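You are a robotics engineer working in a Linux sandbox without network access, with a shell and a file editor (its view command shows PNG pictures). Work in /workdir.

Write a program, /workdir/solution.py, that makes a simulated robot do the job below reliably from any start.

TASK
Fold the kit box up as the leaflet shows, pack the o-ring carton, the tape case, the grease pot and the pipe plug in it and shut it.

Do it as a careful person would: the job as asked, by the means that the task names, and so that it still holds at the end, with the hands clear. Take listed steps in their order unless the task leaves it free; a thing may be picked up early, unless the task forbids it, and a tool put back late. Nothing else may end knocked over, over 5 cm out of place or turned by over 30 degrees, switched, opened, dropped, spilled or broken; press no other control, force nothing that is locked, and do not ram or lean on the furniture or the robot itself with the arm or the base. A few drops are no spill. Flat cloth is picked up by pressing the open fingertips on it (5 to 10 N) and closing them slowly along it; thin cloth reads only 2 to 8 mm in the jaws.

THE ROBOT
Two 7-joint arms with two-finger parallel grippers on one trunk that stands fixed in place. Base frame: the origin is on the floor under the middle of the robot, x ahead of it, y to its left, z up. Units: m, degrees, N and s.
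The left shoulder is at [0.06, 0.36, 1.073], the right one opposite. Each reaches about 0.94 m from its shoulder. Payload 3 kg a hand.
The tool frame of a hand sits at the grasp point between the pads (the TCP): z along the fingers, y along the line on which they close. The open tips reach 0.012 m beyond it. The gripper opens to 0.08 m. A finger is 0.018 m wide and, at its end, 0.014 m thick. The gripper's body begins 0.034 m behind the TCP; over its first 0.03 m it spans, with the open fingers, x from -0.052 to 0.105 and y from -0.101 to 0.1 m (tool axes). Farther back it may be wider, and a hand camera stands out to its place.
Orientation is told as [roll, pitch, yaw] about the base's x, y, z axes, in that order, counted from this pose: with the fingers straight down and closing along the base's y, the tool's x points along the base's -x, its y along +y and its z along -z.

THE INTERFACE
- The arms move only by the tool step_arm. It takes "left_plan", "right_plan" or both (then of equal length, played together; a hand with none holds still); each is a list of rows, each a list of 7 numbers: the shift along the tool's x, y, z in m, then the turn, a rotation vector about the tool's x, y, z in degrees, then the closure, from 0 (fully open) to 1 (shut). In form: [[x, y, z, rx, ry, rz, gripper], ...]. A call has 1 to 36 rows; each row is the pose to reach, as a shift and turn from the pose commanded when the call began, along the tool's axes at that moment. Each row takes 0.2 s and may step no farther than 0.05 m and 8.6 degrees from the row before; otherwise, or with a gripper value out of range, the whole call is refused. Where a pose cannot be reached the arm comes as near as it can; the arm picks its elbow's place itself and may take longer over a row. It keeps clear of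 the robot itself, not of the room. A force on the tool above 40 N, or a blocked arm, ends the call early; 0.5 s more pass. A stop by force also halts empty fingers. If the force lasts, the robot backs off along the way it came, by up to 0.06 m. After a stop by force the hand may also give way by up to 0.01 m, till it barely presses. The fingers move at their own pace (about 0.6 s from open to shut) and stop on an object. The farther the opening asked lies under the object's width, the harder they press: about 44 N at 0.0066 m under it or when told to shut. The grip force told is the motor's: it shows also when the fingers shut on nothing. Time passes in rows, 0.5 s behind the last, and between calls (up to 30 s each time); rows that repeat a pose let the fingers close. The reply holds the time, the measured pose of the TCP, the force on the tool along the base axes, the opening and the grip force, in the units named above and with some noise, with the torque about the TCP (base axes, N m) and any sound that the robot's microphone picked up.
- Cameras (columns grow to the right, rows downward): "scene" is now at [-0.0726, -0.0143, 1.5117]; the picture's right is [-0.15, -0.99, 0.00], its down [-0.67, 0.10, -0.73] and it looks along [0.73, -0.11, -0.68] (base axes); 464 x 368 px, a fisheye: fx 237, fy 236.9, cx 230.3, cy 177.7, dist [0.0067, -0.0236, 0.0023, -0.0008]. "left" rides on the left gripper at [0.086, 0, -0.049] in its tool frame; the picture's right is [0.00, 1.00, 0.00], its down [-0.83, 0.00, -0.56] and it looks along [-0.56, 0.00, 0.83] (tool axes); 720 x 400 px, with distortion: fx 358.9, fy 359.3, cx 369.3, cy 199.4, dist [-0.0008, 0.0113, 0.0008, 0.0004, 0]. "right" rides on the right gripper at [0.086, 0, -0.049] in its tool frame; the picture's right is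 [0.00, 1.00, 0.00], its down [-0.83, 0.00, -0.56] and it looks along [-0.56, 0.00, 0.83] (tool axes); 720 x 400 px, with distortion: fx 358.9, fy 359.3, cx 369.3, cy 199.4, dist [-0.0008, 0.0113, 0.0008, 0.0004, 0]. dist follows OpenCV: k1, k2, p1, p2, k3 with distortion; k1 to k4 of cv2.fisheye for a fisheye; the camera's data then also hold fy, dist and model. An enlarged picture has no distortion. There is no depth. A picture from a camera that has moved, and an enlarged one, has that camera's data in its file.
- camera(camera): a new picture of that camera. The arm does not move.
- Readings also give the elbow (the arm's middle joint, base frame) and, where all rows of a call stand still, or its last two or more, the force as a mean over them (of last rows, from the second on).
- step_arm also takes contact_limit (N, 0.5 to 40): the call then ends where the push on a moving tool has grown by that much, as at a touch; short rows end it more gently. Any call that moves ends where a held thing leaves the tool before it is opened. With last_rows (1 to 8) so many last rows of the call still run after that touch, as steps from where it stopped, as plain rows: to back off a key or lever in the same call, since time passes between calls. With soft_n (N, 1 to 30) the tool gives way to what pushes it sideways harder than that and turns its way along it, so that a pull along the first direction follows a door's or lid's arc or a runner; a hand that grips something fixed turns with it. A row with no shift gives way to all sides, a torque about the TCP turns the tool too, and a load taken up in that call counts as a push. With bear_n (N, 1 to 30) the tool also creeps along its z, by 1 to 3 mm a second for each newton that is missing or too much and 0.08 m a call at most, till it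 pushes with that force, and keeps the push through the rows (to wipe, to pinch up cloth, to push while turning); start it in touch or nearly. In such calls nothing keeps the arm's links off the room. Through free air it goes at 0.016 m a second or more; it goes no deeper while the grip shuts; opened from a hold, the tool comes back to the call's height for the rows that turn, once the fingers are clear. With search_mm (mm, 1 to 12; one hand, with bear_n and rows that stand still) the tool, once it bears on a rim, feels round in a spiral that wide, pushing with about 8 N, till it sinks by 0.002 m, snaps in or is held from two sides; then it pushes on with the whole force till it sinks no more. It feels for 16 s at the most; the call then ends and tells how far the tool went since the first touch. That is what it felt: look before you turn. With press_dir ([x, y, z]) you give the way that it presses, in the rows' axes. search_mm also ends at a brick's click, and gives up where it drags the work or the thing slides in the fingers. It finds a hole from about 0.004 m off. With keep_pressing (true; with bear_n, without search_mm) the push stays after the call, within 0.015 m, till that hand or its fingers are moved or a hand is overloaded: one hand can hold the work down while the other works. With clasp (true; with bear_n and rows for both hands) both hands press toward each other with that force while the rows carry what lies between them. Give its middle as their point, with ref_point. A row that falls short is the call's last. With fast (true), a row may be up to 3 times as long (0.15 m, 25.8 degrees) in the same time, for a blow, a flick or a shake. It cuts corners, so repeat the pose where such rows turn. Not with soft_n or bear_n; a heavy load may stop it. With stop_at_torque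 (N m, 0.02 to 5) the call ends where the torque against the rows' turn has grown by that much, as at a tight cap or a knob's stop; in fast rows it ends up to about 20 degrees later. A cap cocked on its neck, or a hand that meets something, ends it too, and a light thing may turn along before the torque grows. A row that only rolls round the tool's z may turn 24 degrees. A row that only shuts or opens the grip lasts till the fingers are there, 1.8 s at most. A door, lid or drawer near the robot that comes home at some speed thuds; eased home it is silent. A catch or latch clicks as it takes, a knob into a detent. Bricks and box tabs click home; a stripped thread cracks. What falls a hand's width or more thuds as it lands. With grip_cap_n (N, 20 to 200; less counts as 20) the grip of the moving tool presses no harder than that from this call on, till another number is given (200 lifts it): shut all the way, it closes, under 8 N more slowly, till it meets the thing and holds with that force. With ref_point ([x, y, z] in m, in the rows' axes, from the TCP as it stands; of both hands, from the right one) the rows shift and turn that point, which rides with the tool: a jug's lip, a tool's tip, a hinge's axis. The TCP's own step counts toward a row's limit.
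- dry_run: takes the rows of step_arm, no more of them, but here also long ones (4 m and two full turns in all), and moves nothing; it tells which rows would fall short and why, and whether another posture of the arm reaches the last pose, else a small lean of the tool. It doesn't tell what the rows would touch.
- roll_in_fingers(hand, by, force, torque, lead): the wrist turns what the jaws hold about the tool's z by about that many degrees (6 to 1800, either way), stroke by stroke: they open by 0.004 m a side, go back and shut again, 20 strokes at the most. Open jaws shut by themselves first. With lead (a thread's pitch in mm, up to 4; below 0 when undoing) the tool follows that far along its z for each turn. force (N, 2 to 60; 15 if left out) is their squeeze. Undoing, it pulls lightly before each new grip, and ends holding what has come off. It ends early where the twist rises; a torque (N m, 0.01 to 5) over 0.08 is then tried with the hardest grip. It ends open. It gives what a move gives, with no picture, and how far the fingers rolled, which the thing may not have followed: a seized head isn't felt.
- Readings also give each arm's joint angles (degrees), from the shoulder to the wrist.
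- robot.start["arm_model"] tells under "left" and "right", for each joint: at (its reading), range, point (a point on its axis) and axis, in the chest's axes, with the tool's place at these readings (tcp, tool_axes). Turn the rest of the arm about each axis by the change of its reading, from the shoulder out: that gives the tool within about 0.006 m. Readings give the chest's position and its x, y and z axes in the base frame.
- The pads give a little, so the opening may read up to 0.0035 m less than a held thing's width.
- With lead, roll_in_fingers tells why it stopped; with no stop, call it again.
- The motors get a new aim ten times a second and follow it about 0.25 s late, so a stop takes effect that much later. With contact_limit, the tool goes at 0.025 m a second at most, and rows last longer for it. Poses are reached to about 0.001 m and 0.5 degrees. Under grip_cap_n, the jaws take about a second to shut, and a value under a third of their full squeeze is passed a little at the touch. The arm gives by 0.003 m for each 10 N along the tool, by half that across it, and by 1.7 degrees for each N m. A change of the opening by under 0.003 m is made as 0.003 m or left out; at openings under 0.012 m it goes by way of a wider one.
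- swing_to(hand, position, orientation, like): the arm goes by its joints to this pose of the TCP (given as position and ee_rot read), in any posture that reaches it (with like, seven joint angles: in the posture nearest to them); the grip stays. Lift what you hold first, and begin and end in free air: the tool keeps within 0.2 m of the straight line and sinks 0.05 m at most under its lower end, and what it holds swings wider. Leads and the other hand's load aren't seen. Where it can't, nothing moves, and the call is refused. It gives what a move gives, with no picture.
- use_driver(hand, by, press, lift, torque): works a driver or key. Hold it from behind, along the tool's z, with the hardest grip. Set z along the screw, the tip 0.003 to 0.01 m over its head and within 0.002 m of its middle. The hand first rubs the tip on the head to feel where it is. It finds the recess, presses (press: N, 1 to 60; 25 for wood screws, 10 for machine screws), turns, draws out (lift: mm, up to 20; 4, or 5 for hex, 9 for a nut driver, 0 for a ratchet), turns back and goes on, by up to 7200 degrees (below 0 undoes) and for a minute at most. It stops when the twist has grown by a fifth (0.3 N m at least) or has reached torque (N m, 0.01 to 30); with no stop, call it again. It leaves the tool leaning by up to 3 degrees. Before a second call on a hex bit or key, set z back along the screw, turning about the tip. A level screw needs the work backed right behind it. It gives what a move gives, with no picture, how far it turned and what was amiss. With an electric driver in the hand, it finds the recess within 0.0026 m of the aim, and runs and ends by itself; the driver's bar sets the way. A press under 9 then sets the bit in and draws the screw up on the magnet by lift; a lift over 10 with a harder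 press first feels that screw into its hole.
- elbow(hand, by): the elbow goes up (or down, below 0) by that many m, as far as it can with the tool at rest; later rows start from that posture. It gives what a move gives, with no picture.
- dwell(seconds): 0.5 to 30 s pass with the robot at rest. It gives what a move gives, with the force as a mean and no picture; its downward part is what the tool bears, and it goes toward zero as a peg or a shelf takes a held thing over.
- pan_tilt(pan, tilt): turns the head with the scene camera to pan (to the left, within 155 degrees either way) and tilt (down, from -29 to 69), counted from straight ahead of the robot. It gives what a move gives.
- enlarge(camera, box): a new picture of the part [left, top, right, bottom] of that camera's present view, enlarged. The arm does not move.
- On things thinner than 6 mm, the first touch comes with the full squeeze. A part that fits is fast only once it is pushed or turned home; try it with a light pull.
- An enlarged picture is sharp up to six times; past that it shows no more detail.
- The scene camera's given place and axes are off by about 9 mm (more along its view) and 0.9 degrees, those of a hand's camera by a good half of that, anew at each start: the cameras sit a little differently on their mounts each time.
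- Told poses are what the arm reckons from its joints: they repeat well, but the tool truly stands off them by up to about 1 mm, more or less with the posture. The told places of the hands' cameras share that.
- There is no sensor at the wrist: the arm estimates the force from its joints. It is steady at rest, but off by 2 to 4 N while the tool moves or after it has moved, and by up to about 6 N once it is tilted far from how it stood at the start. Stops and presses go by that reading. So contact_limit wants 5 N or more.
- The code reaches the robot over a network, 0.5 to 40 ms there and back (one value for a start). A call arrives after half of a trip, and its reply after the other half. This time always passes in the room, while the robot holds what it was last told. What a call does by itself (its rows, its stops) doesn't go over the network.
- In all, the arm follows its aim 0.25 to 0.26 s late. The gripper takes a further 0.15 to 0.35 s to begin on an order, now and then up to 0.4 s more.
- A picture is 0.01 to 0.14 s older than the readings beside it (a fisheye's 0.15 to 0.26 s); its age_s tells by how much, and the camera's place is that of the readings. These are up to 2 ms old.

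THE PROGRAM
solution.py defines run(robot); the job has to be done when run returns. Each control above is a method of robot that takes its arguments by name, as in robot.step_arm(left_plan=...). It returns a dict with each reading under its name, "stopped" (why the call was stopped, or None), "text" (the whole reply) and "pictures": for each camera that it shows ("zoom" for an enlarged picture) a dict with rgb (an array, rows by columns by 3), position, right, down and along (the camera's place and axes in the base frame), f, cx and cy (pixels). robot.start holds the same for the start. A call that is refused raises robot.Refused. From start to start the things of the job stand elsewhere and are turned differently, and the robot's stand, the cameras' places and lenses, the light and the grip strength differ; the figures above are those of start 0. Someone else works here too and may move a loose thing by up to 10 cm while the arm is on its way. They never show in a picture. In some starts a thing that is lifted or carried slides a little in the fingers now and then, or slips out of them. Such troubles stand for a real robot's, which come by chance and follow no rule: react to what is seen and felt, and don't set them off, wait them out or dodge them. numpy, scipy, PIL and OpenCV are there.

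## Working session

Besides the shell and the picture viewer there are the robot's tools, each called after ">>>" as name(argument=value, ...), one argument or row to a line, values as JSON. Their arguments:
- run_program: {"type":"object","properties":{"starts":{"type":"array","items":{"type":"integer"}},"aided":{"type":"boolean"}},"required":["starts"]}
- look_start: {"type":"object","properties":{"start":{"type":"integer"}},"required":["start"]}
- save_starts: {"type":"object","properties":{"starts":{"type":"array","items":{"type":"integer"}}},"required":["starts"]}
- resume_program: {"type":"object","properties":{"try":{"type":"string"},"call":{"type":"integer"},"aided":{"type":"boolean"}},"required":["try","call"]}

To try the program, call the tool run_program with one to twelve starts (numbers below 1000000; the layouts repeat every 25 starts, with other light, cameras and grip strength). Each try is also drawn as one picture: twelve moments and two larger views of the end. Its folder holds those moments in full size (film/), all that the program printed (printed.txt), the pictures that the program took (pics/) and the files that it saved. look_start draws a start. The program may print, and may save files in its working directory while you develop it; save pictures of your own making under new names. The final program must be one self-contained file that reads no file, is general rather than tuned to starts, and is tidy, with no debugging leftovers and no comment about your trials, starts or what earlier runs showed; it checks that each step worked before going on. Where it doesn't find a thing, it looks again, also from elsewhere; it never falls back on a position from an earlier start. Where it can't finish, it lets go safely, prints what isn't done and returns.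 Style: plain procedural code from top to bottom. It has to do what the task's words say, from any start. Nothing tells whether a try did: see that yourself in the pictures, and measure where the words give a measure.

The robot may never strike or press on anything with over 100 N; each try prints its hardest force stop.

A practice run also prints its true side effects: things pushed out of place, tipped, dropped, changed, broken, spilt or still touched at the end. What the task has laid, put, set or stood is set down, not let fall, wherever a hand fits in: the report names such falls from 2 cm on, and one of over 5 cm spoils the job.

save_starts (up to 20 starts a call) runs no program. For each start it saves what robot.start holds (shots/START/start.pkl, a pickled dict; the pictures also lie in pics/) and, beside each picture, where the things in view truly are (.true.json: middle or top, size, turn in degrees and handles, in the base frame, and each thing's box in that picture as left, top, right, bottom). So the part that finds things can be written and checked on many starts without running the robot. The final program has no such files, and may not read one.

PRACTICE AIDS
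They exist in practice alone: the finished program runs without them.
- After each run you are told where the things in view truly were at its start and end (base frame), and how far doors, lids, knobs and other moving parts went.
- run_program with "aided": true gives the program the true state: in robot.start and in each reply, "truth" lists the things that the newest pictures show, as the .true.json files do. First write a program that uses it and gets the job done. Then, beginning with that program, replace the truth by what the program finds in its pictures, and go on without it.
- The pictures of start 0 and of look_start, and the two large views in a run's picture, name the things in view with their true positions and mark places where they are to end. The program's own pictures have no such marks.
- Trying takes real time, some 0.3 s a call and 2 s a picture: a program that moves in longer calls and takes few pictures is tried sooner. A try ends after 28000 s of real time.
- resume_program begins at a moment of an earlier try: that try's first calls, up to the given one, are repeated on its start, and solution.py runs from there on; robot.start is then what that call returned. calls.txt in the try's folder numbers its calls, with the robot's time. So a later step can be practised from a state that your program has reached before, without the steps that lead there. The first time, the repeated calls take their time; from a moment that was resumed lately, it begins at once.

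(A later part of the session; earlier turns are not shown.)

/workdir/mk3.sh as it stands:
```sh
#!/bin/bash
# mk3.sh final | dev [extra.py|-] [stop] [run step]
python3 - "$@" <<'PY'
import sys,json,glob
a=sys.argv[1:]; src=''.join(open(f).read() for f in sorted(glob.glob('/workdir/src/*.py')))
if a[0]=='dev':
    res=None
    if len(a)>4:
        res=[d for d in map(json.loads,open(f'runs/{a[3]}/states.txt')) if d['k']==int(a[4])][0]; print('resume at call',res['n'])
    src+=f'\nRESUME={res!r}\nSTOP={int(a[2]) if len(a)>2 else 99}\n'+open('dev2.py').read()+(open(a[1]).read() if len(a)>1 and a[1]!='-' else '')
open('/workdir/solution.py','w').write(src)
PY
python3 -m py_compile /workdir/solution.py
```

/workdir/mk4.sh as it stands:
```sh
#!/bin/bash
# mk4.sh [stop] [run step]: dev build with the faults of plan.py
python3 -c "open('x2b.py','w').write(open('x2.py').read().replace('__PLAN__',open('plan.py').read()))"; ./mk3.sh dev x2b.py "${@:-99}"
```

```bash
cd /workdir && for s in 305:14 323:12 339:11; do echo "=== $s"; k=${s#*:}; sed -E 's/ q\[[^]]*\]//g' runs/063_start${s%:*}/log.txt | sed -n "/== $k /,/== $((k+1)) /p" | sed -n '/FAULT/,$p' | grep -v "look@" | cut -c1-170 | head -48; done
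```

```text
=== 305:14
FAULT drop pipe plug (45, -39, 70)
#165 t=387 R[46 -39 69] F[-1 1 -2] g31.3 |  box[1.1 0.4 -0.3]
#166 t=392 R[45 -38 94] F[-1 0 1] g0.0 |  box[1.1 0.4 -0.3]
TROUBLE 166 the pipe plug slipped out of the fingers
#167 t=394 L[-225 -108 100] F[2 -1 -1] g79.8 R[45 -38 100] F[-1 1 1] g14.0 |  box[1.1 0.4 -0.3]
#168 t=396 L[-201 0.2 210] F[1 -1 -1] g79.8 R[70 0.7 209] F[-2 2 0] g79.8 |  box[1.1 0.4 -0.3]
#173 t=399 R[19.4 0.2 149] F[-0 0 0] g79.8 |  box[1.5 -0.2 -0.0]
   thing@174 pipe plug 0.89 [45 -40] 0 r0 err [-2.6 1.2] z14 tilt0
   grip [583 -231 11.0 135 -0.0 0.0 42] (32, 32) lean 0 stretch 458 hind 5
#175 t=402 R[45 -40 85] F[-1 1 1] g41.9 |  box[1.5 -0.2 -0.0]
#176 t=402 R[20.5 -0.2 150] F[-1 0 -0] g79.8 |  box[1.5 -0.2 -0.0]
   thing@177 pipe plug 0.88 [45 -40] 0 r0 err [-2.5 1.0] z14 tilt0
   grip [583 -231 11.0 135 -0.0 0.0 42] (32, 32) lean 0 stretch 458 hind 5
#178 t=404 R[45 -40 36] F[-1 0 -1] g41.9 |  box[1.5 -0.2 -0.0]
#179 t=406 R[45 -40 10.4] F[-1 0 -0] g41.9 |  box[2.2 -0.9 -0.0]
#180 t=409 R[45 -40 10.3] F[-1 0 -0] g31.3 |  box[2.2 -0.9 -0.0]
#181 t=410 R[34 -39 20.1] F[-0 1 1] g31.3 |  box[2.2 -0.9 -0.0]
#182 t=412 R[35 -38 10.3] F[-1 -1 5] g31.3 |  box[2.2 -0.9 -0.0]
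#183 t=415 R[34 -39 90] F[-2 0 -1] g40.3 |  box[2.2 -0.9 -0.0]
#184 t=416 R[20.3 0.5 150] F[-1 -0 0] g80.0 |  box[2.2 -0.9 -0.0]
   thing@185 pipe plug 0.94 [35 -39] 0 r0 err [-1.9 0.3] z14 tilt0
== 15 @185 shut the lid
=== 323:12
FAULT drop tape case (55, -28, 72)
#122 t=315 R[56 -29.1 72] F[-0 0 -1] g51.0 |  box[-1.4 0.7 -1.7]
#123 t=320 R[55 -28.8 98] F[0 1 -3] g0.0 |  box[-1.4 0.7 -1.7]
TROUBLE 123 the tape case slipped out of the fingers
#124 t=322 L[-227 -103 100] F[1 0 0] g79.9 R[55 -28.6 100] F[2 1 -2] g14.0 |  box[-1.4 0.7 -1.7]
#125 t=325 L[-199 -0.0 210] F[-0 2 0] g79.9 R[71 -1.0 210] F[-0 0 -1] g79.6 |  box[-1.4 0.7 -1.7]
#130 t=328 R[20.3 -1.1 150] F[-0 -0 -0] g79.6 |  box[-0.3 -0.6 -0.2]
   thing@131 tape case 0.90 [1.6 -28.9] 0 r0 err [-0.7 1.6] z13 tilt180
   grip [599 -85 11.0 155 -0.0 0.0 62] (52, 52) lean 0 stretch 523 hind 7
#132 t=330 R[1.3 -28.9 86] F[0 0 -1] g61.6 |  box[-0.3 -0.6 -0.2]
#133 t=331 R[20.5 -1.0 150] F[1 -1 -2] g79.6 |  box[-0.3 -0.6 -0.2]
   thing@134 tape case 0.90 [1.5 -29.0] 0 r0 err [-0.7 1.6] z13 tilt180
   grip [599 -85 11.0 155 -0.0 0.0 62] (52, 52) lean 0 stretch 523 hind 7
#135 t=333 R[1.9 -29.5 33] F[0 1 -0] g61.6 |  box[-0.3 -0.6 -0.2]
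#136 t=334 R[2.1 -28.6 25.6] F[2 1 0] g61.7 |  box[0.4 0.1 -0.2]
   STOP stopped in row 5 (right hand): the force on the tool changed by as much as was asked; the commanded pose now lies on the row's line, as far along as the tool go
TROUBLE 136 the fingers do not get round the tape case
#137 t=337 L[-199 -6.8 210] F[-1 2 -0] g79.9 R[1.6 -29.7 99] F[1 1 -1] g75.7 |  box[0.4 -2.7 -0.2]
#138 t=339 L[-201 -0.0 210] F[-1 1 2] g79.9 R[68 -0.0 210] F[1 0 -1] g79.7 |  box[0.4 -2.7 -0.2]
#143 t=343 R[19.4 -0.3 150] F[-1 0 -0] g79.7 |  box[-0.1 -1.2 -0.2]
   thing@144 tape case 0.89 [1.7 -29.0] 0 r0 err [-0.3 0.9] z13 tilt180
   grip [599 -87 11.0 155 -0.0 0.0 62] (52, 52) lean 0 stretch 522 hind 7
#145 t=345 R[1.5 -29.8 85] F[1 -1 -2] g61.7 |  box[-0.1 -1.2 -0.2]
#146 t=346 R[19.5 0.1 150] F[0 0 -4] g79.7 |  box[-0.1 -1.2 -0.2]
   thing@147 tape case 0.90 [1.7 -28.4] 0 r0 err [0.2 1.4] z13 tilt180
   grip [599 -87 11.0 155 -0.0 0.0 62] (52, 52) lean 0 stretch 523 hind 7
#148 t=348 R[0.9 -28.7 32] F[0 -1 -3] g61.7 |  box[-0.1 -1.2 -0.2]
#149 t=349 R[1.1 -28.2 26.1] F[1 -1 -0] g61.7 |  box[0.6 -0.5 -0.2]
   STOP stopped in row 4 (right hand): the force on the tool changed by as much as was asked; the commanded pose now lies on the row's line, as far along as the tool go
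TROUBLE 149 the fingers do not get round the tape case
#150 t=352 L[-201 1.6 210] F[-1 2 -0] g79.9 R[0.7 -29.0 100] F[1 1 -2] g75.7 | BW=40 box[0.6 -0.5 -0.2]
#151 t=354 L[-200 -0.3 210] F[-2 1 0] g79.9 R[70 -0.1 210] F[0 0 -0] g79.7 |  box[0.6 -0.5 -0.2]
#156 t=357 R[19.7 -0.3 149] F[-1 1 -2] g79.7 |  box[0.2 -0.7 0.0]
   thing@157 tape case 0.90 [1.4 -29.1] 0 r0 err [-0.3 1.1] z13 tilt180
   grip [599 -87 11.0 155 -0.0 0.0 62] (52, 52) lean 0 stretch 522 hind 7
#158 t=359 R[1.2 -30 85] F[1 0 -2] g61.7 |  box[0.2 -0.7 0.0]
#159 t=360 R[19.8 -0.6 150] F[2 -0 0] g79.7 |  box[0.2 -0.7 0.0]
   thing@160 tape case 0.89 [1.2 -29.4] 0 r0 err [-0.6 1.0] z13 tilt180
   grip [598 -87 11.0 155 -0.0 0.0 62] (52, 52) lean 0 stretch 522 hind 7
#161 t=360 R[19.8 -0.7 149] F[2 0 1] g79.7 |  box[0.2 -0.7 0.0]
   thing@162 tape case 0.90 [1.2 -29.2] 0 r0 err [-0.5 1.2] z13 tilt180
== 13 @162 pack the grease pot
=== 339:11
FAULT drop o-ring carton (58, 27, 72)
#109 t=289 R[59 26.4 73] F[-0 -2 0] g36.7 |  box[0.1 -0.7 0.2]
#110 t=294 R[58 27.0 98] F[0 -2 1] g0.0 |  box[0.1 -0.7 0.2]
TROUBLE 110 the o-ring carton slipped out of the fingers
#111 t=297 L[-223 -110 100] F[2 2 0] g79.8 R[58 26.9 101] F[-1 -1 1] g14.1 |  box[0.1 -0.7 0.2]
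#112 t=299 L[-200 -1.2 210] F[2 2 -2] g79.8 R[70 -0.9 211] F[-0 -2 1] g79.4 |  box[0.1 -0.7 0.2]
#117 t=302 R[20.7 -0.4 151] F[-2 -0 2] g79.4 |  box[1.2 0.3 0.2]
   thing@118 o-ring carton 0.98 [-5.5 48] 126 r0 err [-0.6 0.5] z14 tilt180
   grip [646 -21.5 11.0 126 -0.0 0.0 48] (38, 56) lean 0 stretch 594 hind 17
#119 t=304 R[-5.0 48 86] F[-1 -1 1] g47.5 |  box[1.2 0.3 0.2]
#120 t=305 R[20.2 -0.1 150] F[-0 -1 0] g79.4 |  box[1.2 0.3 0.2]
   thing@121 o-ring carton 0.98 [-4.9 48] 126 r0 err [-0.4 -0.0] z14 tilt180
   grip [647 -22.0 11.0 126 -0.0 0.0 48] (38, 56) lean 0 stretch 594 hind 16
#122 t=306 R[20.1 -0.1 151] F[-0 -1 0] g79.4 |  box[1.2 0.3 0.2]
   thing@123 o-ring carton 0.98 [-5.3 48] 126 r0 err [-0.3 0.6] z14 tilt180
== 12 @123 pack the tape case
```

```bash
cd /workdir; ls runs/063_start305 runs | head -150 | tr '\n' ' '; cat runs/063_start305/printed.txt | tail
```

```text
runs: 003_start0 004_start0 005_start15 006_start15 007_start15 008_start15 009_start15 010_start15 011_start15 012_start15 013_start15 014_start15 015_start15 016_start15 017_start15 018_start15 019_start15 020_start15 021_start15 022_start15 023_start15 024_start15 025_start15 026_start15 027_start15 028_start15 029_start15 030_start15 031_start15 032_start15 033_start15 034_start15 035_start15 036_start15 037_start15 038_start15 039_start15 040_start15 041_start15 042_start15 043_start15 044_start15 045_start15 046_start15 047_start15 048_start1 048_start13 048_start2 048_start3 049_start1 050_start1 051_start2 052_start11 052_start21 052_start22 052_start3 052_start4 052_start5 053_start4 054_start4 055_start11 055_start22 055_start3 055_start4 055_start5 056_start0 056_start11 056_start17 056_start22 057_start26 057_start27 057_start29 057_start31 057_start33 057_start35 057_start38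 057_start43 057_start45 057_start48 058_start38 059_start100 059_start101 059_start102 059_start103 059_start104 059_start105 059_start106 059_start107 059_start108 059_start109 059_start112 059_start114 063_start305 063_start309 063_start316 063_start320 063_start323 063_start325 063_start331 063_start339 063_start345 063_start349 063_start354 063_start359  runs/063_start305: calls.txt data.pkl film film.png log.txt pics printed.txt solution.py states.txt The box is folded, packed and shut.
```

```bash
cd /workdir && cat > plan.py <<'E'
{
6:{(15,'shut',2):(0,'skip'),(15,'shut',3):(0,'skip')},
7:{(15,'shut',2):(0,'skip')},
8:{(10,'fold_back_wall',0):(0.5,None)},
9:{(5,'fold_ears',0):(0.45,None)},
10:{(9,'fold_flap',1):(0.3,None)},
12:{(15,'shut',1):(0.8,None)},
}
E
./mk4.sh && python3 fake2.py 2>&1 | tail -5 | cut -c1-200
```

```text
    ~~~~~~~^^^^^^^^^^^^^^^^^^^^^^^^^^^^^
  File "/workdir/src/c_job.py", line 746, in move_in
    look(least=0.2)
    ~~~~^^^^^^^^^^^
TypeError: <lambda>() got an unexpected keyword argument 'least'
```

>>> run_program(
  starts=[381,382,383,384,385,387],
  aided=true,
)

```text
start 381: the program ran to its end; ended at 286 s after 129 calls; force stops 4, the hardest at 41 N; side effects: none; picture: runs/064_start381/film.png
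truly, at the start (base frame, m): kit box middle [0.605, -0.089, 0.761], turned 50.0 degrees; o-ring carton middle [0.85, -0.279, 0.775], turned -43.0 degrees; kit box inside top [0.604, -0.087, 0.763], turned 50.0 degrees; tape case middle [0.917, -0.344, 0.774], turned -43.0 degrees; grease pot middle [0.793, -0.341, 0.775], turned -43.0 degrees; pipe plug middle [0.861, -0.404, 0.775], turned -28.0 degrees; clear check valve middle [0.724, 0.158, 0.791], turned 21.0 degrees; outlet union nut middle [0.746, 0.101, 0.791], turned 21.0 degrees; outlet tailpiece middle [0.753, 0.084, 0.791], turned -159.0 degrees; inlet union nut middle [0.702, 0.215, 0.791], turned -159.0 degrees; inlet tailpiece middle [0.695, 0.232, 0.791], turned 21.0 degrees; kit box right back ear middle [0.599, 0.06, 0.761], turned to -0.0 degrees (shut 90.0, open 0.0); kit box left side middle [0.534, -0.174, 0.761], turned to -0.0 degrees (shut 90.0, open 0.0); kit box right side middle [0.676, -0.003, 0.761], turned to -0.0 degrees (shut 90.0, open 0.0); kit box left front ear middle [0.613, -0.239, 0.761], turned to 0.0 degrees (shut 90.0, open 0.0); kit box right lid wing middle [0.516, 0.116, 0.761], turned to 0.0 degrees (shut 90.0, open 0.0)
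truly, at the end (base frame, m): kit box middle [0.568, -0.08, 0.762], turned 45.0 degrees; o-ring carton middle [0.85, -0.279, 0.775], turned -43.0 degrees; kit box inside top [0.567, -0.078, 0.763], turned 45.0 degrees; tape case middle [0.917, -0.344, 0.774], turned -43.0 degrees; kit box lid middle [0.429, 0.059, 0.761], turned to 0.0 degrees (shut 90.0, open 0.0); kit box back wall middle [0.497, -0.009, 0.762], turned to -0.0 degrees (shut 90.0, open 0.0); kit box lid flap middle [0.365, 0.123, 0.762], turned to 0.1 degrees (shut 90.0, open 0.0); kit box left lid wing middle [0.356, -0.01, 0.762], turned to 0.1 degrees (shut 90.0, open 0.0); kit box right lid wing middle [0.498, 0.132, 0.762], turned to 0.3 degrees (shut 90.0, open 0.0); kit box left back ear middle [0.465, -0.074, 0.793], turned to 81.7 degrees (shut 90.0, open 0.0); kit box right back ear middle [0.558, 0.017, 0.787], turned to 84.1 degrees (shut 90.0, open 0.0); kit box inner wall middle [0.644, -0.155, 0.828], turned to 1.5 degrees (shut 90.0, open 0.0); kit box wall top middle [0.645, -0.156, 0.802], turned to 42.3 degrees (shut 90.0, open 0.0); kit box left front ear middle [0.576, -0.18, 0.793], turned to 84.2 degrees (shut 90.0, open 0.0); kit box right front ear middle [0.664, -0.091, 0.787], turned to 84.9 degrees (shut 90.0, open 0.0); kit box right side middle [0.631, -0.017, 0.786], turned to 86.1 degrees (shut 90.0, open 0.0)
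truly, parts that move: kit box right back ear turns from 90 (shut) to 0 (open) degrees: -0 at the start, -28.3 to 84.5 on the way, 84.1 at the end; kit box left side turns from 90 (shut) to 0 (open) degrees: -0 at the start, -0 to 134.1 on the way, 71.9 at the end; kit box right side turns from 90 (shut) to 0 (open) degrees: -0 at the start, -0 to 131.5 on the way, 86.1 at the end; kit box left front ear turns from 90 (shut) to 0 (open) degrees: 0 at the start, -0.3 to 132.9 on the way, 84.2 at the end; kit box right lid wing turns from 90 (shut) to 0 (open) degrees: 0 at the start, 0 to 0.3 on the way, 0.3 at the end; kit box lid turns from 90 (shut) to 0 (open) degrees: -0 at the start, -0 to 0.2 on the way, 0 at the end; kit box front wall turns from 90 (shut) to 0 (open) degrees: 0 at the start, 0 to 90.6 on the way, 50.4 at the end; kit box wall top turns from 90 (shut) to 0 (open) degrees: 0 at the start, 0 to 82.9 on the way, 42.3 at the end
Stopped, since a move ended early. Not done: roll the front wall over them; fold up the lid's right wing; fold up the lid's left wing; fold up the lid's flap; fold up the back wall; pack the o-ring carton; pack the tape case; pack the grease pot; pack the pipe plug; shut the lid.

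start 382: the program ran to its end; ended at 447 s after 188 calls; force stops 1, the hardest at 40 N; side effects: none; picture: runs/064_start382/film.png
truly, at the start (base frame, m): kit box middle [0.549, -0.148, 0.761], turned 50.0 degrees; o-ring carton middle [0.792, -0.369, 0.775], turned -47.0 degrees; kit box inside top [0.548, -0.147, 0.763], turned 50.0 degrees; tape case middle [0.854, -0.438, 0.774], turned -47.0 degrees; grease pot middle [0.731, -0.426, 0.775], turned -47.0 degrees; pipe plug middle [0.794, -0.494, 0.775], turned -32.0 degrees; kit box lid middle [0.398, -0.023, 0.761], turned to -0.0 degrees (shut 90.0, open 0.0); kit box back wall middle [0.472, -0.083, 0.761], turned to 0.0 degrees (shut 90.0, open 0.0); kit box left lid wing middle [0.332, -0.098, 0.761], turned to 0.0 degrees (shut 90.0, open 0.0); kit box lid flap middle [0.328, 0.036, 0.761], turned to 0.0 degrees (shut 90.0, open 0.0); kit box right lid wing middle [0.46, 0.057, 0.761], turned to 0.0 degrees (shut 90.0, open 0.0); kit box left back ear middle [0.402, -0.169, 0.761], turned to -0.0 degrees (shut 90.0, open 0.0); kit box right back ear middle [0.543, 0.001, 0.761], turned to -0.0 degrees (shut 90.0, open 0.0); kit box left side middle [0.479, -0.233, 0.761], turned to -0.0 degrees (shut 90.0, open 0.0); kit box left front ear middle [0.558, -0.298, 0.761], turned to 0.0 degrees (shut 90.0, open 0.0); kit box right side middle [0.62, -0.063, 0.761], turned to -0.0 degrees (shut 90.0, open 0.0)
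truly, at the end (base frame, m): kit box middle [0.545, -0.209, 0.761], turned 47.0 degrees; kit box wall top middle [0.599, -0.259, 0.81], turned to 89.1 degrees (shut 90.0, open 0.0); kit box front wall middle [0.601, -0.262, 0.786], turned to 89.4 degrees (shut 90.0, open 0.0); kit box inner wall middle [0.596, -0.257, 0.786], turned to 90.0 degrees (shut 90.0, open 0.0); kit box back wall middle [0.488, -0.157, 0.786], turned to 87.9 degrees (shut 90.0, open 0.0); kit box lid middle [0.54, -0.205, 0.806], turned to 94.8 degrees (shut 90.0, open 0.0); kit box left lid wing middle [0.487, -0.265, 0.788], turned to 94.0 degrees (shut 90.0, open 0.0); kit box left side middle [0.486, -0.273, 0.786], turned to 89.7 degrees (shut 90.0, open 0.0); kit box right lid wing middle [0.597, -0.147, 0.788], turned to 91.9 degrees (shut 90.0, open 0.0); kit box right side middle [0.604, -0.146, 0.786], turned to 89.6 degrees (shut 90.0, open 0.0); green goods tray middle [0.792, -0.43, 0.766], turned -47.0 degrees; blue parts tray middle [0.877, -0.219, 0.77], turned -43.0 degrees; outlet tailpiece middle [0.682, 0.013, 0.791], turned -159.0 degrees; outlet union nut middle [0.675, 0.03, 0.791], turned 21.0 degrees; clear check valve middle [0.653, 0.087, 0.791], turned 21.0 degrees; inlet union nut middle [0.631, 0.144, 0.791], turned -159.0 degrees
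truly, parts that move: kit box lid turns from 90 (shut) to 0 (open) degrees: -0 at the start, -0 to 94.8 on the way, 94.8 at the end; kit box back wall turns from 90 (shut) to 0 (open) degrees: 0 at the start, -0.3 to 90.5 on the way, 87.9 at the end; kit box left lid wing turns from 90 (shut) to 0 (open) degrees: 0 at the start, 0 to 132.4 on the way, 94 at the end; kit box lid flap turns from 90 (shut) to 0 (open) degrees: 0 at the start, 0 to 91.8 on the way, 84.9 at the end; kit box right lid wing turns from 90 (shut) to 0 (open) degrees: 0 at the start, 0 to 137.4 on the way, 91.9 at the end; kit box left back ear turns from 90 (shut) to 0 (open) degrees: -0 at the start, -28.6 to 90.1 on the way, 89.4 at the end; kit box right back ear turns from 90 (shut) to 0 (open) degrees: -0 at the start, -28.9 to 89.4 on the way, 89.4 at the end; kit box left side turns from 90 (shut) to 0 (open) degrees: -0 at the start, -0 to 131.5 on the way, 89.7 at the end
The box is folded, packed and shut.

start 383: the program ran to its end; ended at 426 s after 175 calls; force stops 0; side effects: none; picture: runs/064_start383/film.png
truly, at the start (base frame, m): kit box middle [0.641, 0.016, 0.761], turned 26.0 degrees; o-ring carton middle [0.852, -0.232, 0.775], turned -34.0 degrees; kit box inside top [0.641, 0.018, 0.763], turned 26.0 degrees; tape case middle [0.929, -0.285, 0.774], turned -34.0 degrees; grease pot middle [0.806, -0.302, 0.775], turned -34.0 degrees; pipe plug middle [0.883, -0.353, 0.775], turned -19.0 degrees; clear check valve middle [0.724, 0.228, 0.791], turned 21.0 degrees; outlet union nut middle [0.746, 0.171, 0.791], turned 21.0 degrees; outlet tailpiece middle [0.753, 0.154, 0.791], turned -159.0 degrees; kit box back wall middle [0.597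, 0.107, 0.761], turned to 0.0 degrees (shut 90.0, open 0.0); kit box lid middle [0.556, 0.193, 0.761], turned to -0.0 degrees (shut 90.0, open 0.0); kit box right back ear middle [0.697, 0.155, 0.761], turned to -0.0 degrees (shut 90.0, open 0.0); inlet union nut middle [0.702, 0.286, 0.791], turned -159.0 degrees; kit box right lid wing middle [0.645, 0.239, 0.761], turned to 0.0 degrees (shut 90.0, open 0.0); inlet tailpiece middle [0.696, 0.303, 0.791], turned 21.0 degrees; kit box left back ear middle [0.498, 0.058, 0.761], turned to -0.0 degrees (shut 90.0, open 0.0)
truly, at the end (base frame, m): kit box middle [0.621, -0.07, 0.761], turned 46.0 degrees; kit box wall top middle [0.674, -0.121, 0.81], turned to 86.7 degrees (shut 90.0, open 0.0); kit box front wall middle [0.676, -0.123, 0.786], turned to 89.4 degrees (shut 90.0, open 0.0); kit box lid flap middle [0.668, -0.115, 0.791], turned to 87.4 degrees (shut 90.0, open 0.0); kit box inner wall middle [0.671, -0.118, 0.786], turned to 92.5 degrees (shut 90.0, open 0.0); kit box lid middle [0.616, -0.065, 0.81], turned to 92.1 degrees (shut 90.0, open 0.0); kit box back wall middle [0.565, -0.015, 0.786], turned to 87.3 degrees (shut 90.0, open 0.0); kit box left lid wing middle [0.562, -0.125, 0.792], turned to 92.2 degrees (shut 90.0, open 0.0); kit box right lid wing middle [0.675, -0.009, 0.792], turned to 93.1 degrees (shut 90.0, open 0.0); kit box left side middle [0.561, -0.132, 0.786], turned to 90.1 degrees (shut 90.0, open 0.0); kit box right side middle [0.682, -0.007, 0.786], turned to 89.6 degrees (shut 90.0, open 0.0); green goods tray middle [0.867, -0.292, 0.766], turned -34.0 degrees; blue parts tray middle [0.948, -0.078, 0.77], turned -43.0 degrees; outlet tailpiece middle [0.753, 0.154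, 0.791], turned -159.0 degrees; outlet union nut middle [0.746, 0.171, 0.791], turned 21.0 degrees; clear check valve middle [0.724, 0.228, 0.791], turned 21.0 degrees
truly, parts that move: kit box back wall turns from 90 (shut) to 0 (open) degrees: 0 at the start, -0.4 to 90.5 on the way, 87.3 at the end; kit box lid turns from 90 (shut) to 0 (open) degrees: -0 at the start, -0 to 92.1 on the way, 92.1 at the end; kit box right back ear turns from 90 (shut) to 0 (open) degrees: -0 at the start, -28.4 to 89.4 on the way, 89.4 at the end; kit box right lid wing turns from 90 (shut) to 0 (open) degrees: 0 at the start, 0 to 136.2 on the way, 93.1 at the end; kit box left back ear turns from 90 (shut) to 0 (open) degrees: -0 at the start, -27.6 to 90.1 on the way, 89.4 at the end; kit box front wall turns from 90 (shut) to 0 (open) degrees: 0 at the start, 0 to 89.9 on the way, 89.4 at the end; kit box wall top turns from 90 (shut) to 0 (open) degrees: 0 at the start, 0 to 97.3 on the way, 86.7 at the end; kit box inner wall turns from 90 (shut) to 0 (open) degrees: 0 at the start, 0 to 107.6 on the way, 92.5 at the end
The box is folded, packed and shut.

start 384: the program ran to its end; ended at 408 s after 169 calls; force stops 0; side effects: none; picture: runs/064_start384/film.png
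truly, at the start (base frame, m): kit box middle [0.64, -0.038, 0.761], turned 38.0 degrees; o-ring carton middle [0.843, -0.212, 0.775], turned -42.0 degrees; kit box inside top [0.639, -0.036, 0.763], turned 38.0 degrees; tape case middle [0.912, -0.275, 0.774], turned -42.0 degrees; grease pot middle [0.788, -0.275, 0.775], turned -42.0 degrees; pipe plug middle [0.857, -0.336, 0.775], turned -27.0 degrees; clear check valve middle [0.724, 0.229, 0.791], turned 21.0 degrees; outlet union nut middle [0.746, 0.172, 0.791], turned 21.0 degrees; kit box right lid wing middle [0.596, 0.181, 0.761], turned to 0.0 degrees (shut 90.0, open 0.0); outlet tailpiece middle [0.753, 0.154, 0.791], turned -159.0 degrees; kit box right back ear middle [0.665, 0.109, 0.761], turned to -0.0 degrees (shut 90.0, open 0.0); inlet union nut middle [0.702, 0.286, 0.791], turned -159.0 degrees; inlet tailpiece middle [0.695, 0.303, 0.791], turned 21.0 degrees; kit box lid middle [0.519, 0.117, 0.761], turned to -0.0 degrees (shut 90.0, open 0.0); kit box back wall middle [0.578, 0.042, 0.761], turned to 0.0 degrees (shut 90.0, open 0.0); kit box lid flap middle [0.463, 0.188, 0.761], turned to 0.0 degrees (shut 90.0, open 0.0)
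truly, at the end (base frame, m): kit box middle [0.618, -0.067, 0.761], turned 45.0 degrees; kit box wall top middle [0.67, -0.118, 0.81], turned to 88.9 degrees (shut 90.0, open 0.0); kit box front wall middle [0.672, -0.121, 0.786], turned to 89.4 degrees (shut 90.0, open 0.0); kit box lid flap middle [0.664, -0.113, 0.788], turned to 86.5 degrees (shut 90.0, open 0.0); kit box lid middle [0.613, -0.062, 0.809], turned to 93.2 degrees (shut 90.0, open 0.0); kit box back wall middle [0.563, -0.012, 0.786], turned to 87.4 degrees (shut 90.0, open 0.0); kit box left lid wing middle [0.558, -0.121, 0.79], turned to 93.4 degrees (shut 90.0, open 0.0); kit box left side middle [0.557, -0.128, 0.786], turned to 90.0 degrees (shut 90.0, open 0.0); kit box right lid wing middle [0.672, -0.006, 0.79], turned to 94.1 degrees (shut 90.0, open 0.0); kit box right side middle [0.679, -0.005, 0.786], turned to 89.5 degrees (shut 90.0, open 0.0); green goods tray middle [0.849, -0.273, 0.766], turned -42.0 degrees; blue parts tray middle [0.948, -0.077, 0.77], turned -43.0 degrees; outlet tailpiece middle [0.753, 0.154, 0.791], turned -159.0 degrees; outlet union nut middle [0.746, 0.172, 0.791], turned 21.0 degrees; clear check valve middle [0.724, 0.229, 0.791], turned 21.0 degrees; inlet union nut middle [0.702, 0.286, 0.791], turned -159.0 degrees
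truly, parts that move: kit box right lid wing turns from 90 (shut) to 0 (open) degrees: 0 at the start, 0 to 138.6 on the way, 94.1 at the end; kit box right back ear turns from 90 (shut) to 0 (open) degrees: -0 at the start, -28.7 to 159.9 on the way, 89.4 at the end; kit box lid turns from 90 (shut) to 0 (open) degrees: -0 at the start, -0 to 93.2 on the way, 93.2 at the end; kit box back wall turns from 90 (shut) to 0 (open) degrees: 0 at the start, -0.3 to 90.5 on the way, 87.4 at the end; kit box lid flap turns from 90 (shut) to 0 (open) degrees: 0 at the start, 0 to 96.5 on the way, 86.5 at the end; kit box front wall turns from 90 (shut) to 0 (open) degrees: 0 at the start, 0 to 90.5 on the way, 89.4 at the end; kit box wall top turns from 90 (shut) to 0 (open) degrees: 0 at the start, 0 to 97.8 on the way, 88.9 at the end; kit box inner wall turns from 90 (shut) to 0 (open) degrees: 0 at the start, 0 to 107.6 on the way, 90.3 at the end
The box is folded, packed and shut.

start 385: the program ran to its end; ended at 430 s after 191 calls; force stops 0; side effects: kit tray was pushed out of place; picture: runs/064_start385/film.png
truly, at the start (base frame, m): kit box middle [0.612, -0.035, 0.761], turned 46.0 degrees; o-ring carton middle [0.823, -0.21, 0.775], turned -42.0 degrees; kit box inside top [0.611, -0.034, 0.763], turned 46.0 degrees; tape case middle [0.891, -0.273, 0.774], turned -42.0 degrees; grease pot middle [0.767, -0.272, 0.775], turned -42.0 degrees; pipe plug middle [0.836, -0.334, 0.775], turned -27.0 degrees; outlet union nut middle [0.746, 0.172, 0.791], turned 21.0 degrees; outlet tailpiece middle [0.753, 0.154, 0.791], turned -159.0 degrees; clear check valve middle [0.724, 0.229, 0.791], turned 21.0 degrees; kit box right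 back ear middle [0.617, 0.114, 0.761], turned to -0.0 degrees (shut 90.0, open 0.0); kit box right side middle [0.689, 0.044, 0.761], turned to -0.0 degrees (shut 90.0, open 0.0); inlet union nut middle [0.702, 0.286, 0.791], turned -159.0 degrees; inlet tailpiece middle [0.695, 0.303, 0.791], turned 21.0 degrees; kit box right lid wing middle [0.539, 0.176, 0.761], turned to 0.0 degrees (shut 90.0, open 0.0); kit box back wall middle [0.54, 0.035, 0.761], turned to 0.0 degrees (shut 90.0, open 0.0); kit box left front ear middle [0.608, -0.186, 0.761], turned to 0.0 degrees (shut 90.0, open 0.0)
truly, at the end (base frame, m): kit box middle [0.793, -0.256, 0.777], turned 47.0 degrees; o-ring carton middle [0.796, -0.227, 0.786], turned -62.0 degrees; kit box inside top [0.791, -0.254, 0.778], turned 47.0 degrees; tape case middle [0.746, -0.229, 0.778], turned -53.0 degrees; grease pot middle [0.779, -0.185, 0.778], turned -84.0 degrees; kit box lid flap middle [0.612, -0.085, 0.861], turned to 64.8 degrees (shut 90.0, open 0.0); kit box right lid wing middle [0.719, -0.074, 0.829], turned to 92.6 degrees (shut 90.0, open 0.0); kit box lid middle [0.66, -0.13, 0.812], turned to 0.1 degrees (shut 90.0, open 0.0); kit box left lid wing middle [0.608, -0.192, 0.829], turned to 93.5 degrees (shut 90.0, open 0.0); kit box back wall middle [0.723, -0.189, 0.772], turned to 36.7 degrees (shut 90.0, open 0.0); kit box right back ear middle [0.777, -0.158, 0.785], turned to 85.0 degrees (shut 90.0, open 0.0); kit box left back ear middle [0.695, -0.245, 0.785], turned to 85.5 degrees (shut 90.0, open 0.0); kit box right side middle [0.849, -0.189, 0.801], turned to 89.2 degrees (shut 90.0, open 0.0); kit box left side middle [0.73, -0.315, 0.801], turned to 89.8 degrees (shut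 90.0, open 0.0); kit box inner wall middle [0.839, -0.299, 0.816], turned to 89.9 degrees (shut 90.0, open 0.0); outlet union nut middle [0.746, 0.172, 0.791], turned 21.0 degrees
truly, parts that move: kit box right back ear turns from 90 (shut) to 0 (open) degrees: -0 at the start, -28.7 to 85.3 on the way, 85 at the end; kit box right side turns from 90 (shut) to 0 (open) degrees: -0 at the start, -0 to 129.9 on the way, 89.2 at the end; kit box right lid wing turns from 90 (shut) to 0 (open) degrees: 0 at the start, 0 to 136 on the way, 92.6 at the end; kit box back wall turns from 90 (shut) to 0 (open) degrees: 0 at the start, -0.4 to 44.5 on the way, 36.7 at the end; kit box left front ear turns from 90 (shut) to 0 (open) degrees: 0 at the start, -25.8 to 91.5 on the way, 89.6 at the end; kit box lid turns from 90 (shut) to 0 (open) degrees: -0 at the start, -0.2 to 12.8 on the way, 0.1 at the end; kit box front wall turns from 90 (shut) to 0 (open) degrees: 0 at the start, 0 to 90.4 on the way, 89.4 at the end; kit box wall top turns from 90 (shut) to 0 (open) degrees: 0 at the start, 0 to 97.9 on the way, 89.2 at the end
Stopped, since the box is not seen where it was. Not done: shut the lid.

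start 387: the program ran to its end; ended at 424 s after 176 calls; force stops 0; side effects: none; picture: runs/064_start387/film.png
truly, at the start (base frame, m): kit box middle [0.611, -0.109, 0.761], turned 44.0 degrees; o-ring carton middle [0.817, -0.318, 0.775], turned -49.0 degrees; kit box inside top [0.61, -0.107, 0.763], turned 44.0 degrees; tape case middle [0.877, -0.389, 0.774], turned -49.0 degrees; grease pot middle [0.754, -0.373, 0.775], turned -49.0 degrees; pipe plug middle [0.815, -0.443, 0.775], turned -34.0 degrees; kit box lid middle [0.475, 0.033, 0.761], turned to -0.0 degrees (shut 90.0, open 0.0); kit box right lid wing middle [0.545, 0.105, 0.761], turned to 0.0 degrees (shut 90.0, open 0.0); kit box lid flap middle [0.412, 0.098, 0.761], turned to 0.0 degrees (shut 90.0, open 0.0); kit box back wall middle [0.541, -0.036, 0.761], turned to 0.0 degrees (shut 90.0, open 0.0); kit box left lid wing middle [0.401, -0.035, 0.761], turned to 0.0 degrees (shut 90.0, open 0.0); kit box right back ear middle [0.621, 0.04, 0.761], turned to -0.0 degrees (shut 90.0, open 0.0); kit box left back ear middle [0.462, -0.113, 0.761], turned to -0.0 degrees (shut 90.0, open 0.0); clear check valve middle [0.689, 0.123, 0.791], turned 21.0 degrees; inlet union nut middle [0.667, 0.18, 0.791], turned -159.0 degrees; inlet tailpiece middle [0.66, 0.197, 0.791], turned 21.0 degrees
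truly, at the end (base frame, m): kit box middle [0.581, -0.172, 0.761], turned 46.0 degrees; kit box wall top middle [0.633, -0.224, 0.81], turned to 88.7 degrees (shut 90.0, open 0.0); kit box front wall middle [0.636, -0.226, 0.786], turned to 89.4 degrees (shut 90.0, open 0.0); kit box lid flap middle [0.627, -0.218, 0.789], turned to 86.7 degrees (shut 90.0, open 0.0); kit box lid middle [0.576, -0.167, 0.809], turned to 93.0 degrees (shut 90.0, open 0.0); kit box back wall middle [0.525, -0.118, 0.786], turned to 87.4 degrees (shut 90.0, open 0.0); kit box left lid wing middle [0.521, -0.227, 0.791], turned to 93.0 degrees (shut 90.0, open 0.0); kit box left side middle [0.52, -0.234, 0.786], turned to 89.9 degrees (shut 90.0, open 0.0); kit box right lid wing middle [0.635, -0.111, 0.791], turned to 92.8 degrees (shut 90.0, open 0.0); kit box right side middle [0.641, -0.11, 0.786], turned to 89.6 degrees (shut 90.0, open 0.0); green goods tray middle [0.815, -0.379, 0.766], turned -49.0 degrees; blue parts tray middle [0.912, -0.183, 0.77], turned -43.0 degrees; outlet tailpiece middle [0.717, 0.048, 0.791], turned -159.0 degrees; outlet union nut middle [0.711, 0.066, 0.791], turned 21.0 degrees; clear check valve middle [0.689, 0.123, 0.791], turned 21.0 degrees; inlet union nut middle [0.667, 0.18, 0.791], turned -159.0 degrees
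truly, parts that move: kit box lid turns from 90 (shut) to 0 (open) degrees: -0 at the start, -0 to 93 on the way, 93 at the end; kit box right lid wing turns from 90 (shut) to 0 (open) degrees: 0 at the start, 0 to 134.3 on the way, 92.8 at the end; kit box lid flap turns from 90 (shut) to 0 (open) degrees: 0 at the start, 0 to 96.2 on the way, 86.7 at the end; kit box back wall turns from 90 (shut) to 0 (open) degrees: 0 at the start, -0.6 to 90.5 on the way, 87.4 at the end; kit box left lid wing turns from 90 (shut) to 0 (open) degrees: 0 at the start, 0 to 130.3 on the way, 93 at the end; kit box right back ear turns from 90 (shut) to 0 (open) degrees: -0 at the start, -28.1 to 89.4 on the way, 89.4 at the end; kit box left back ear turns from 90 (shut) to 0 (open) degrees: -0 at the start, -28.7 to 90.1 on the way, 89.4 at the end; kit box front wall turns from 90 (shut) to 0 (open) degrees: 0 at the start, 0 to 90.5 on the way, 89.4 at the end
The box is folded, packed and shut.
```

```bash
cd /workdir && sed -E 's/ q\[[^]]*\]//g' runs/064_start381/log.txt | sed -n '/== 5 /,$p' | cut -c1-190 | head -75
```

```text
== 5 @68 fold in the ears
#69 t=152 L[-235 0.7 84] F[0 1 -1] g79.9 R[95 -104 83] F[1 -2 0] g36.0 |  box[-0.6 0.0 0.5]
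   look@71 moved [-0.5 0.7 0.2] sup 0.70 LS=72(0.4) RS=68(0.0) LFE=-2(0.4) RFE=92(0.1) RBE=-30(0.1) LBE=0(0.2) err [0.5 0.4 -0.2] home 11
#72 t=162 L[-234 0.3 3.2] F[-5 1 23] g79.9 R[94 -26.1 26.0] F[0 -1 2] g36.0 | LFE=85 LS=62 box[0.0 0.8 0.2]
#73 t=170 L[-234 0.3 3.2] F[-4 1 21] g79.9 R[-19.2 71 69] F[1 -2 0] g36.0 | RFE=85 RS=79 box[0.0 0.8 0.2]
#74 t=179 L[-234 0.3 3.2] F[-6 1 23] g79.9 R[-96 -104 6.9] F[-1 -1 1] g36.0 | RBE=84 RS=77 box[0.7 0.0 0.2]
#75 t=187 L[-235 1.8 2.8] F[-5 5 22] g79.9 R[22.7 -72 30] F[6 -13 10] g37.1 | LBE=82 LS=38 box[-4.7 32 7.2]
#76 t=188 L[-235 -0.3 84] F[1 1 -2] g79.9 R[69 -0.3 118] F[2 -3 2] g79.9 | LS=56 box[-4.7 31 7.2]
   look@79 moved [-5.0 30 6.7] sup 0.81 LS=86(0.2) RS=92(-0.1) LFE=74(0.1) RFE=54(0.0) RBE=98(0.1) LBE=72(0.1) err [-0.4 0.0 -0.5] home 56
   look@79 moved [-5.0 30 6.7] sup 0.80 LS=60(0.3) RS=74(0.1) LFE=84(0.6) RFE=86(0.5) RBE=80(0.4) LBE=76(0.6) err [-0.3 0.1 -0.5] home 56
== 6 @79 roll the front wall over them
#80 t=197 L[-35 90 84] F[-1 1 -1] g43.9 R[203 -46 82] F[-1 -1 0] g0.0 |  box[0.3 0.2 0.5]
   look@82 moved [0.5 0.5 -0.1] sup 0.63 FW=0(0.5) err [0.3 0.1 -0.6] home 57
TROUBLE 82 the box is out of place
#83 t=200 L[-35 90 98] F[1 1 -1] g58.0 R[203 -46 97] F[1 -1 0] g14.0 |  box[-0.2 -0.3 0.6]
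#84 t=204 L[-200 0.1 209] F[0 1 -3] g79.9 R[70 -0.7 208] F[1 -1 2] g79.9 |  box[-0.2 -0.3 0.6]
   look@88 moved [-0.2 -0.4 0.0] sup 0.86 FW=0(0.6) err [-0.0 -0.1 -0.6] home 56
#89 t=212 L[-197 -8.9 99] F[-0 -1 -4] g79.9 R[70 -0.1 207] F[-0 -1 1] g79.9 |  box[-0.1 -14.9 -2.4]
   look@91 moved [-1.8 18.6 4.9] sup 0.89 FW=0(0.2) err [0.5 -0.3 -0.3] home 35
#92 t=218 L[-199 -2.6 99] F[0 1 -2] g79.9 R[69 18.2 207] F[-1 -1 2] g79.9 |  box[1.1 -5.2 -0.7]
   look@94 moved [-1.1 14.8 4.0] sup 0.84 FW=2(0.2) err [-0.5 0.3 -0.5] home 27
#95 t=223 L[-200 -1.4 99] F[-0 1 -4] g79.9 R[67 24.8 207] F[-1 -2 1] g79.9 |  box[0.3 -2.8 -0.5]
   look@97 moved [0.1 12.5 3.4] sup 0.88 FW=0(0.2) err [0.5 -0.6 -0.2] home 23
#98 t=228 L[-201 -1.3 100] F[-0 1 -3] g79.9 R[66 28.4 207] F[0 -2 0] g79.9 |  box[0.5 -2.8 0.2]
   look@100 moved [0.6 10.5 3.0] sup 0.87 FW=0(0.2) err [0.3 0.2 -0.7] home 19
#101 t=234 L[-201 -0.3 99] F[0 2 -2] g79.9 R[65 31 207] F[-0 -2 0] g79.9 |  box[-0.9 -1.0 -0.3]
   look@103 moved [0.2 9.1 2.6] sup 0.86 FW=0(0.2) err [0.0 -0.6 -0.1] home 17
   look@103 moved [0.2 9.1 2.6] sup 0.86 FW=0(0.2) err [0.0 -0.6 -0.1] home 17
#104 t=239 L[-201 0.0 99] F[0 1 -4] g79.9 R[65 34 207] F[0 -3 -0] g79.9 |  box[-0.6 -2.3 0.1]
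   look@106 moved [-0.2 7.2 2.0] sup 0.82 FW=0(0.2) err [0.2 0.2 -0.7] home 13
#107 t=243 L[-35 91 84] F[-1 0 -2] g43.9 R[202 -45 83] F[0 -1 2] g0.0 |  box[-0.1 -0.3 0.7]
   look@109 moved [0.4 0.4 -0.1] sup 0.63 FW=0(0.5) err [0.8 0.1 -0.8] home 14
#110 t=247 L[-39 87 29.5] F[2 -0 -0] g2.9 R[203 -46 11.8] F[-0 -1 1] g0.0 | BW=7 RS=90 box[-1.2 0.1 0.8]
#111 t=251 L[-35 86 23.1] F[-1 1 -1] g2.9 R[92 -47 91] F[2 -2 -1] g0.0 | BW=0 FW=83 IW=6 RFE=89 WT=7 box[-1.9 -0.6 -0.2]
   look@113 moved [0.2 1.8 0.6] sup 0.31 FW=94(0.1) err [3.2 0.3 0.8] home 17
#114 t=256 R[67 -44 51] F[2 -7 8] g36.0 | FW=91 LFE=133 LS=88 WT=83 box[-0.4 0.8 -0.2]
   STOP stopped in row 17 (right hand): the force on the tool passed its limit at 41 N (the readings are from after the stop); the commanded pose is now the measured on
TROUBLE 114 a move ended early
#115 t=260 L[-35 88 99] F[2 1 -2] g16.9 R[67 -44 97] F[-0 -3 0] g50.0 | FW=51 IW=2 LFE=84 LS=72 RFE=85 RS=86 WT=42 box[-65 7.5 -5.2]
#116 t=264 L[-200 -0.7 209] F[-0 2 -3] g79.9 R[70 0.3 207] F[-0 -3 1] g79.9 |  box[-65 7.5 -5.2]
   look@120 moved [-5.1 1.3 -5.4] sup 0.16 FW=94(-0.1) err [40 -45 -0.2] home 25
   look@120 moved [-65 7.8 -5.3] sup 0.70 FW=42(0.6) err [0.5 -0.2 -0.1] home 70
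#121 t=271 L[-197 -0.6 3.5] F[0 0 -2] g79.9 R[134 4.6 207] F[0 -1 2] g79.9 |  box[2.3 -0.1 1.1]
   STOP stopped in row 13 (left hand): the force on the tool passed its limit at 40 N (the readings are from after the stop); the commanded pose is now the measured one
TROUBLE 121 a move ended early
#122 t=274 L[-197 -0.3 100] F[1 1 -3] g79.9 R[134 4.9 207] F[0 -1 2] g79.9 |  box[2.3 -0.1 1.1]
#123 t=276 L[-200 -0.3 210] F[0 0 -2] g79.9 R[69 0.3 211] F[1 -3 1] g79.9 |  box[2.3 -0.1 1.1]
   look@127 moved [2.5 0.4 0.4] sup 0.76 FW=50(0.6) err [0.5 0.3 -0.7] home 67
#128 t=283 L[-141 -20.5 3.3] F[-0 0 -0] g79.9 R[67 -0.9 211] F[-0 -3 0] g79.9 |  box[50 -6.0 2.7]
   STOP stopped in row 21 (left hand): the force on the tool passed its limit at 40 N (the readings are from after the stop); the commanded pose is now the measured one
TROUBLE 128 a move ended early
#129 t=286 L[-141 -19.3 99] F[1 2 -3] g79.9 R[67 -0.7 211] F[-1 -2 0] g79.9 |  box[50 -6.0 2.7]
real 517
```

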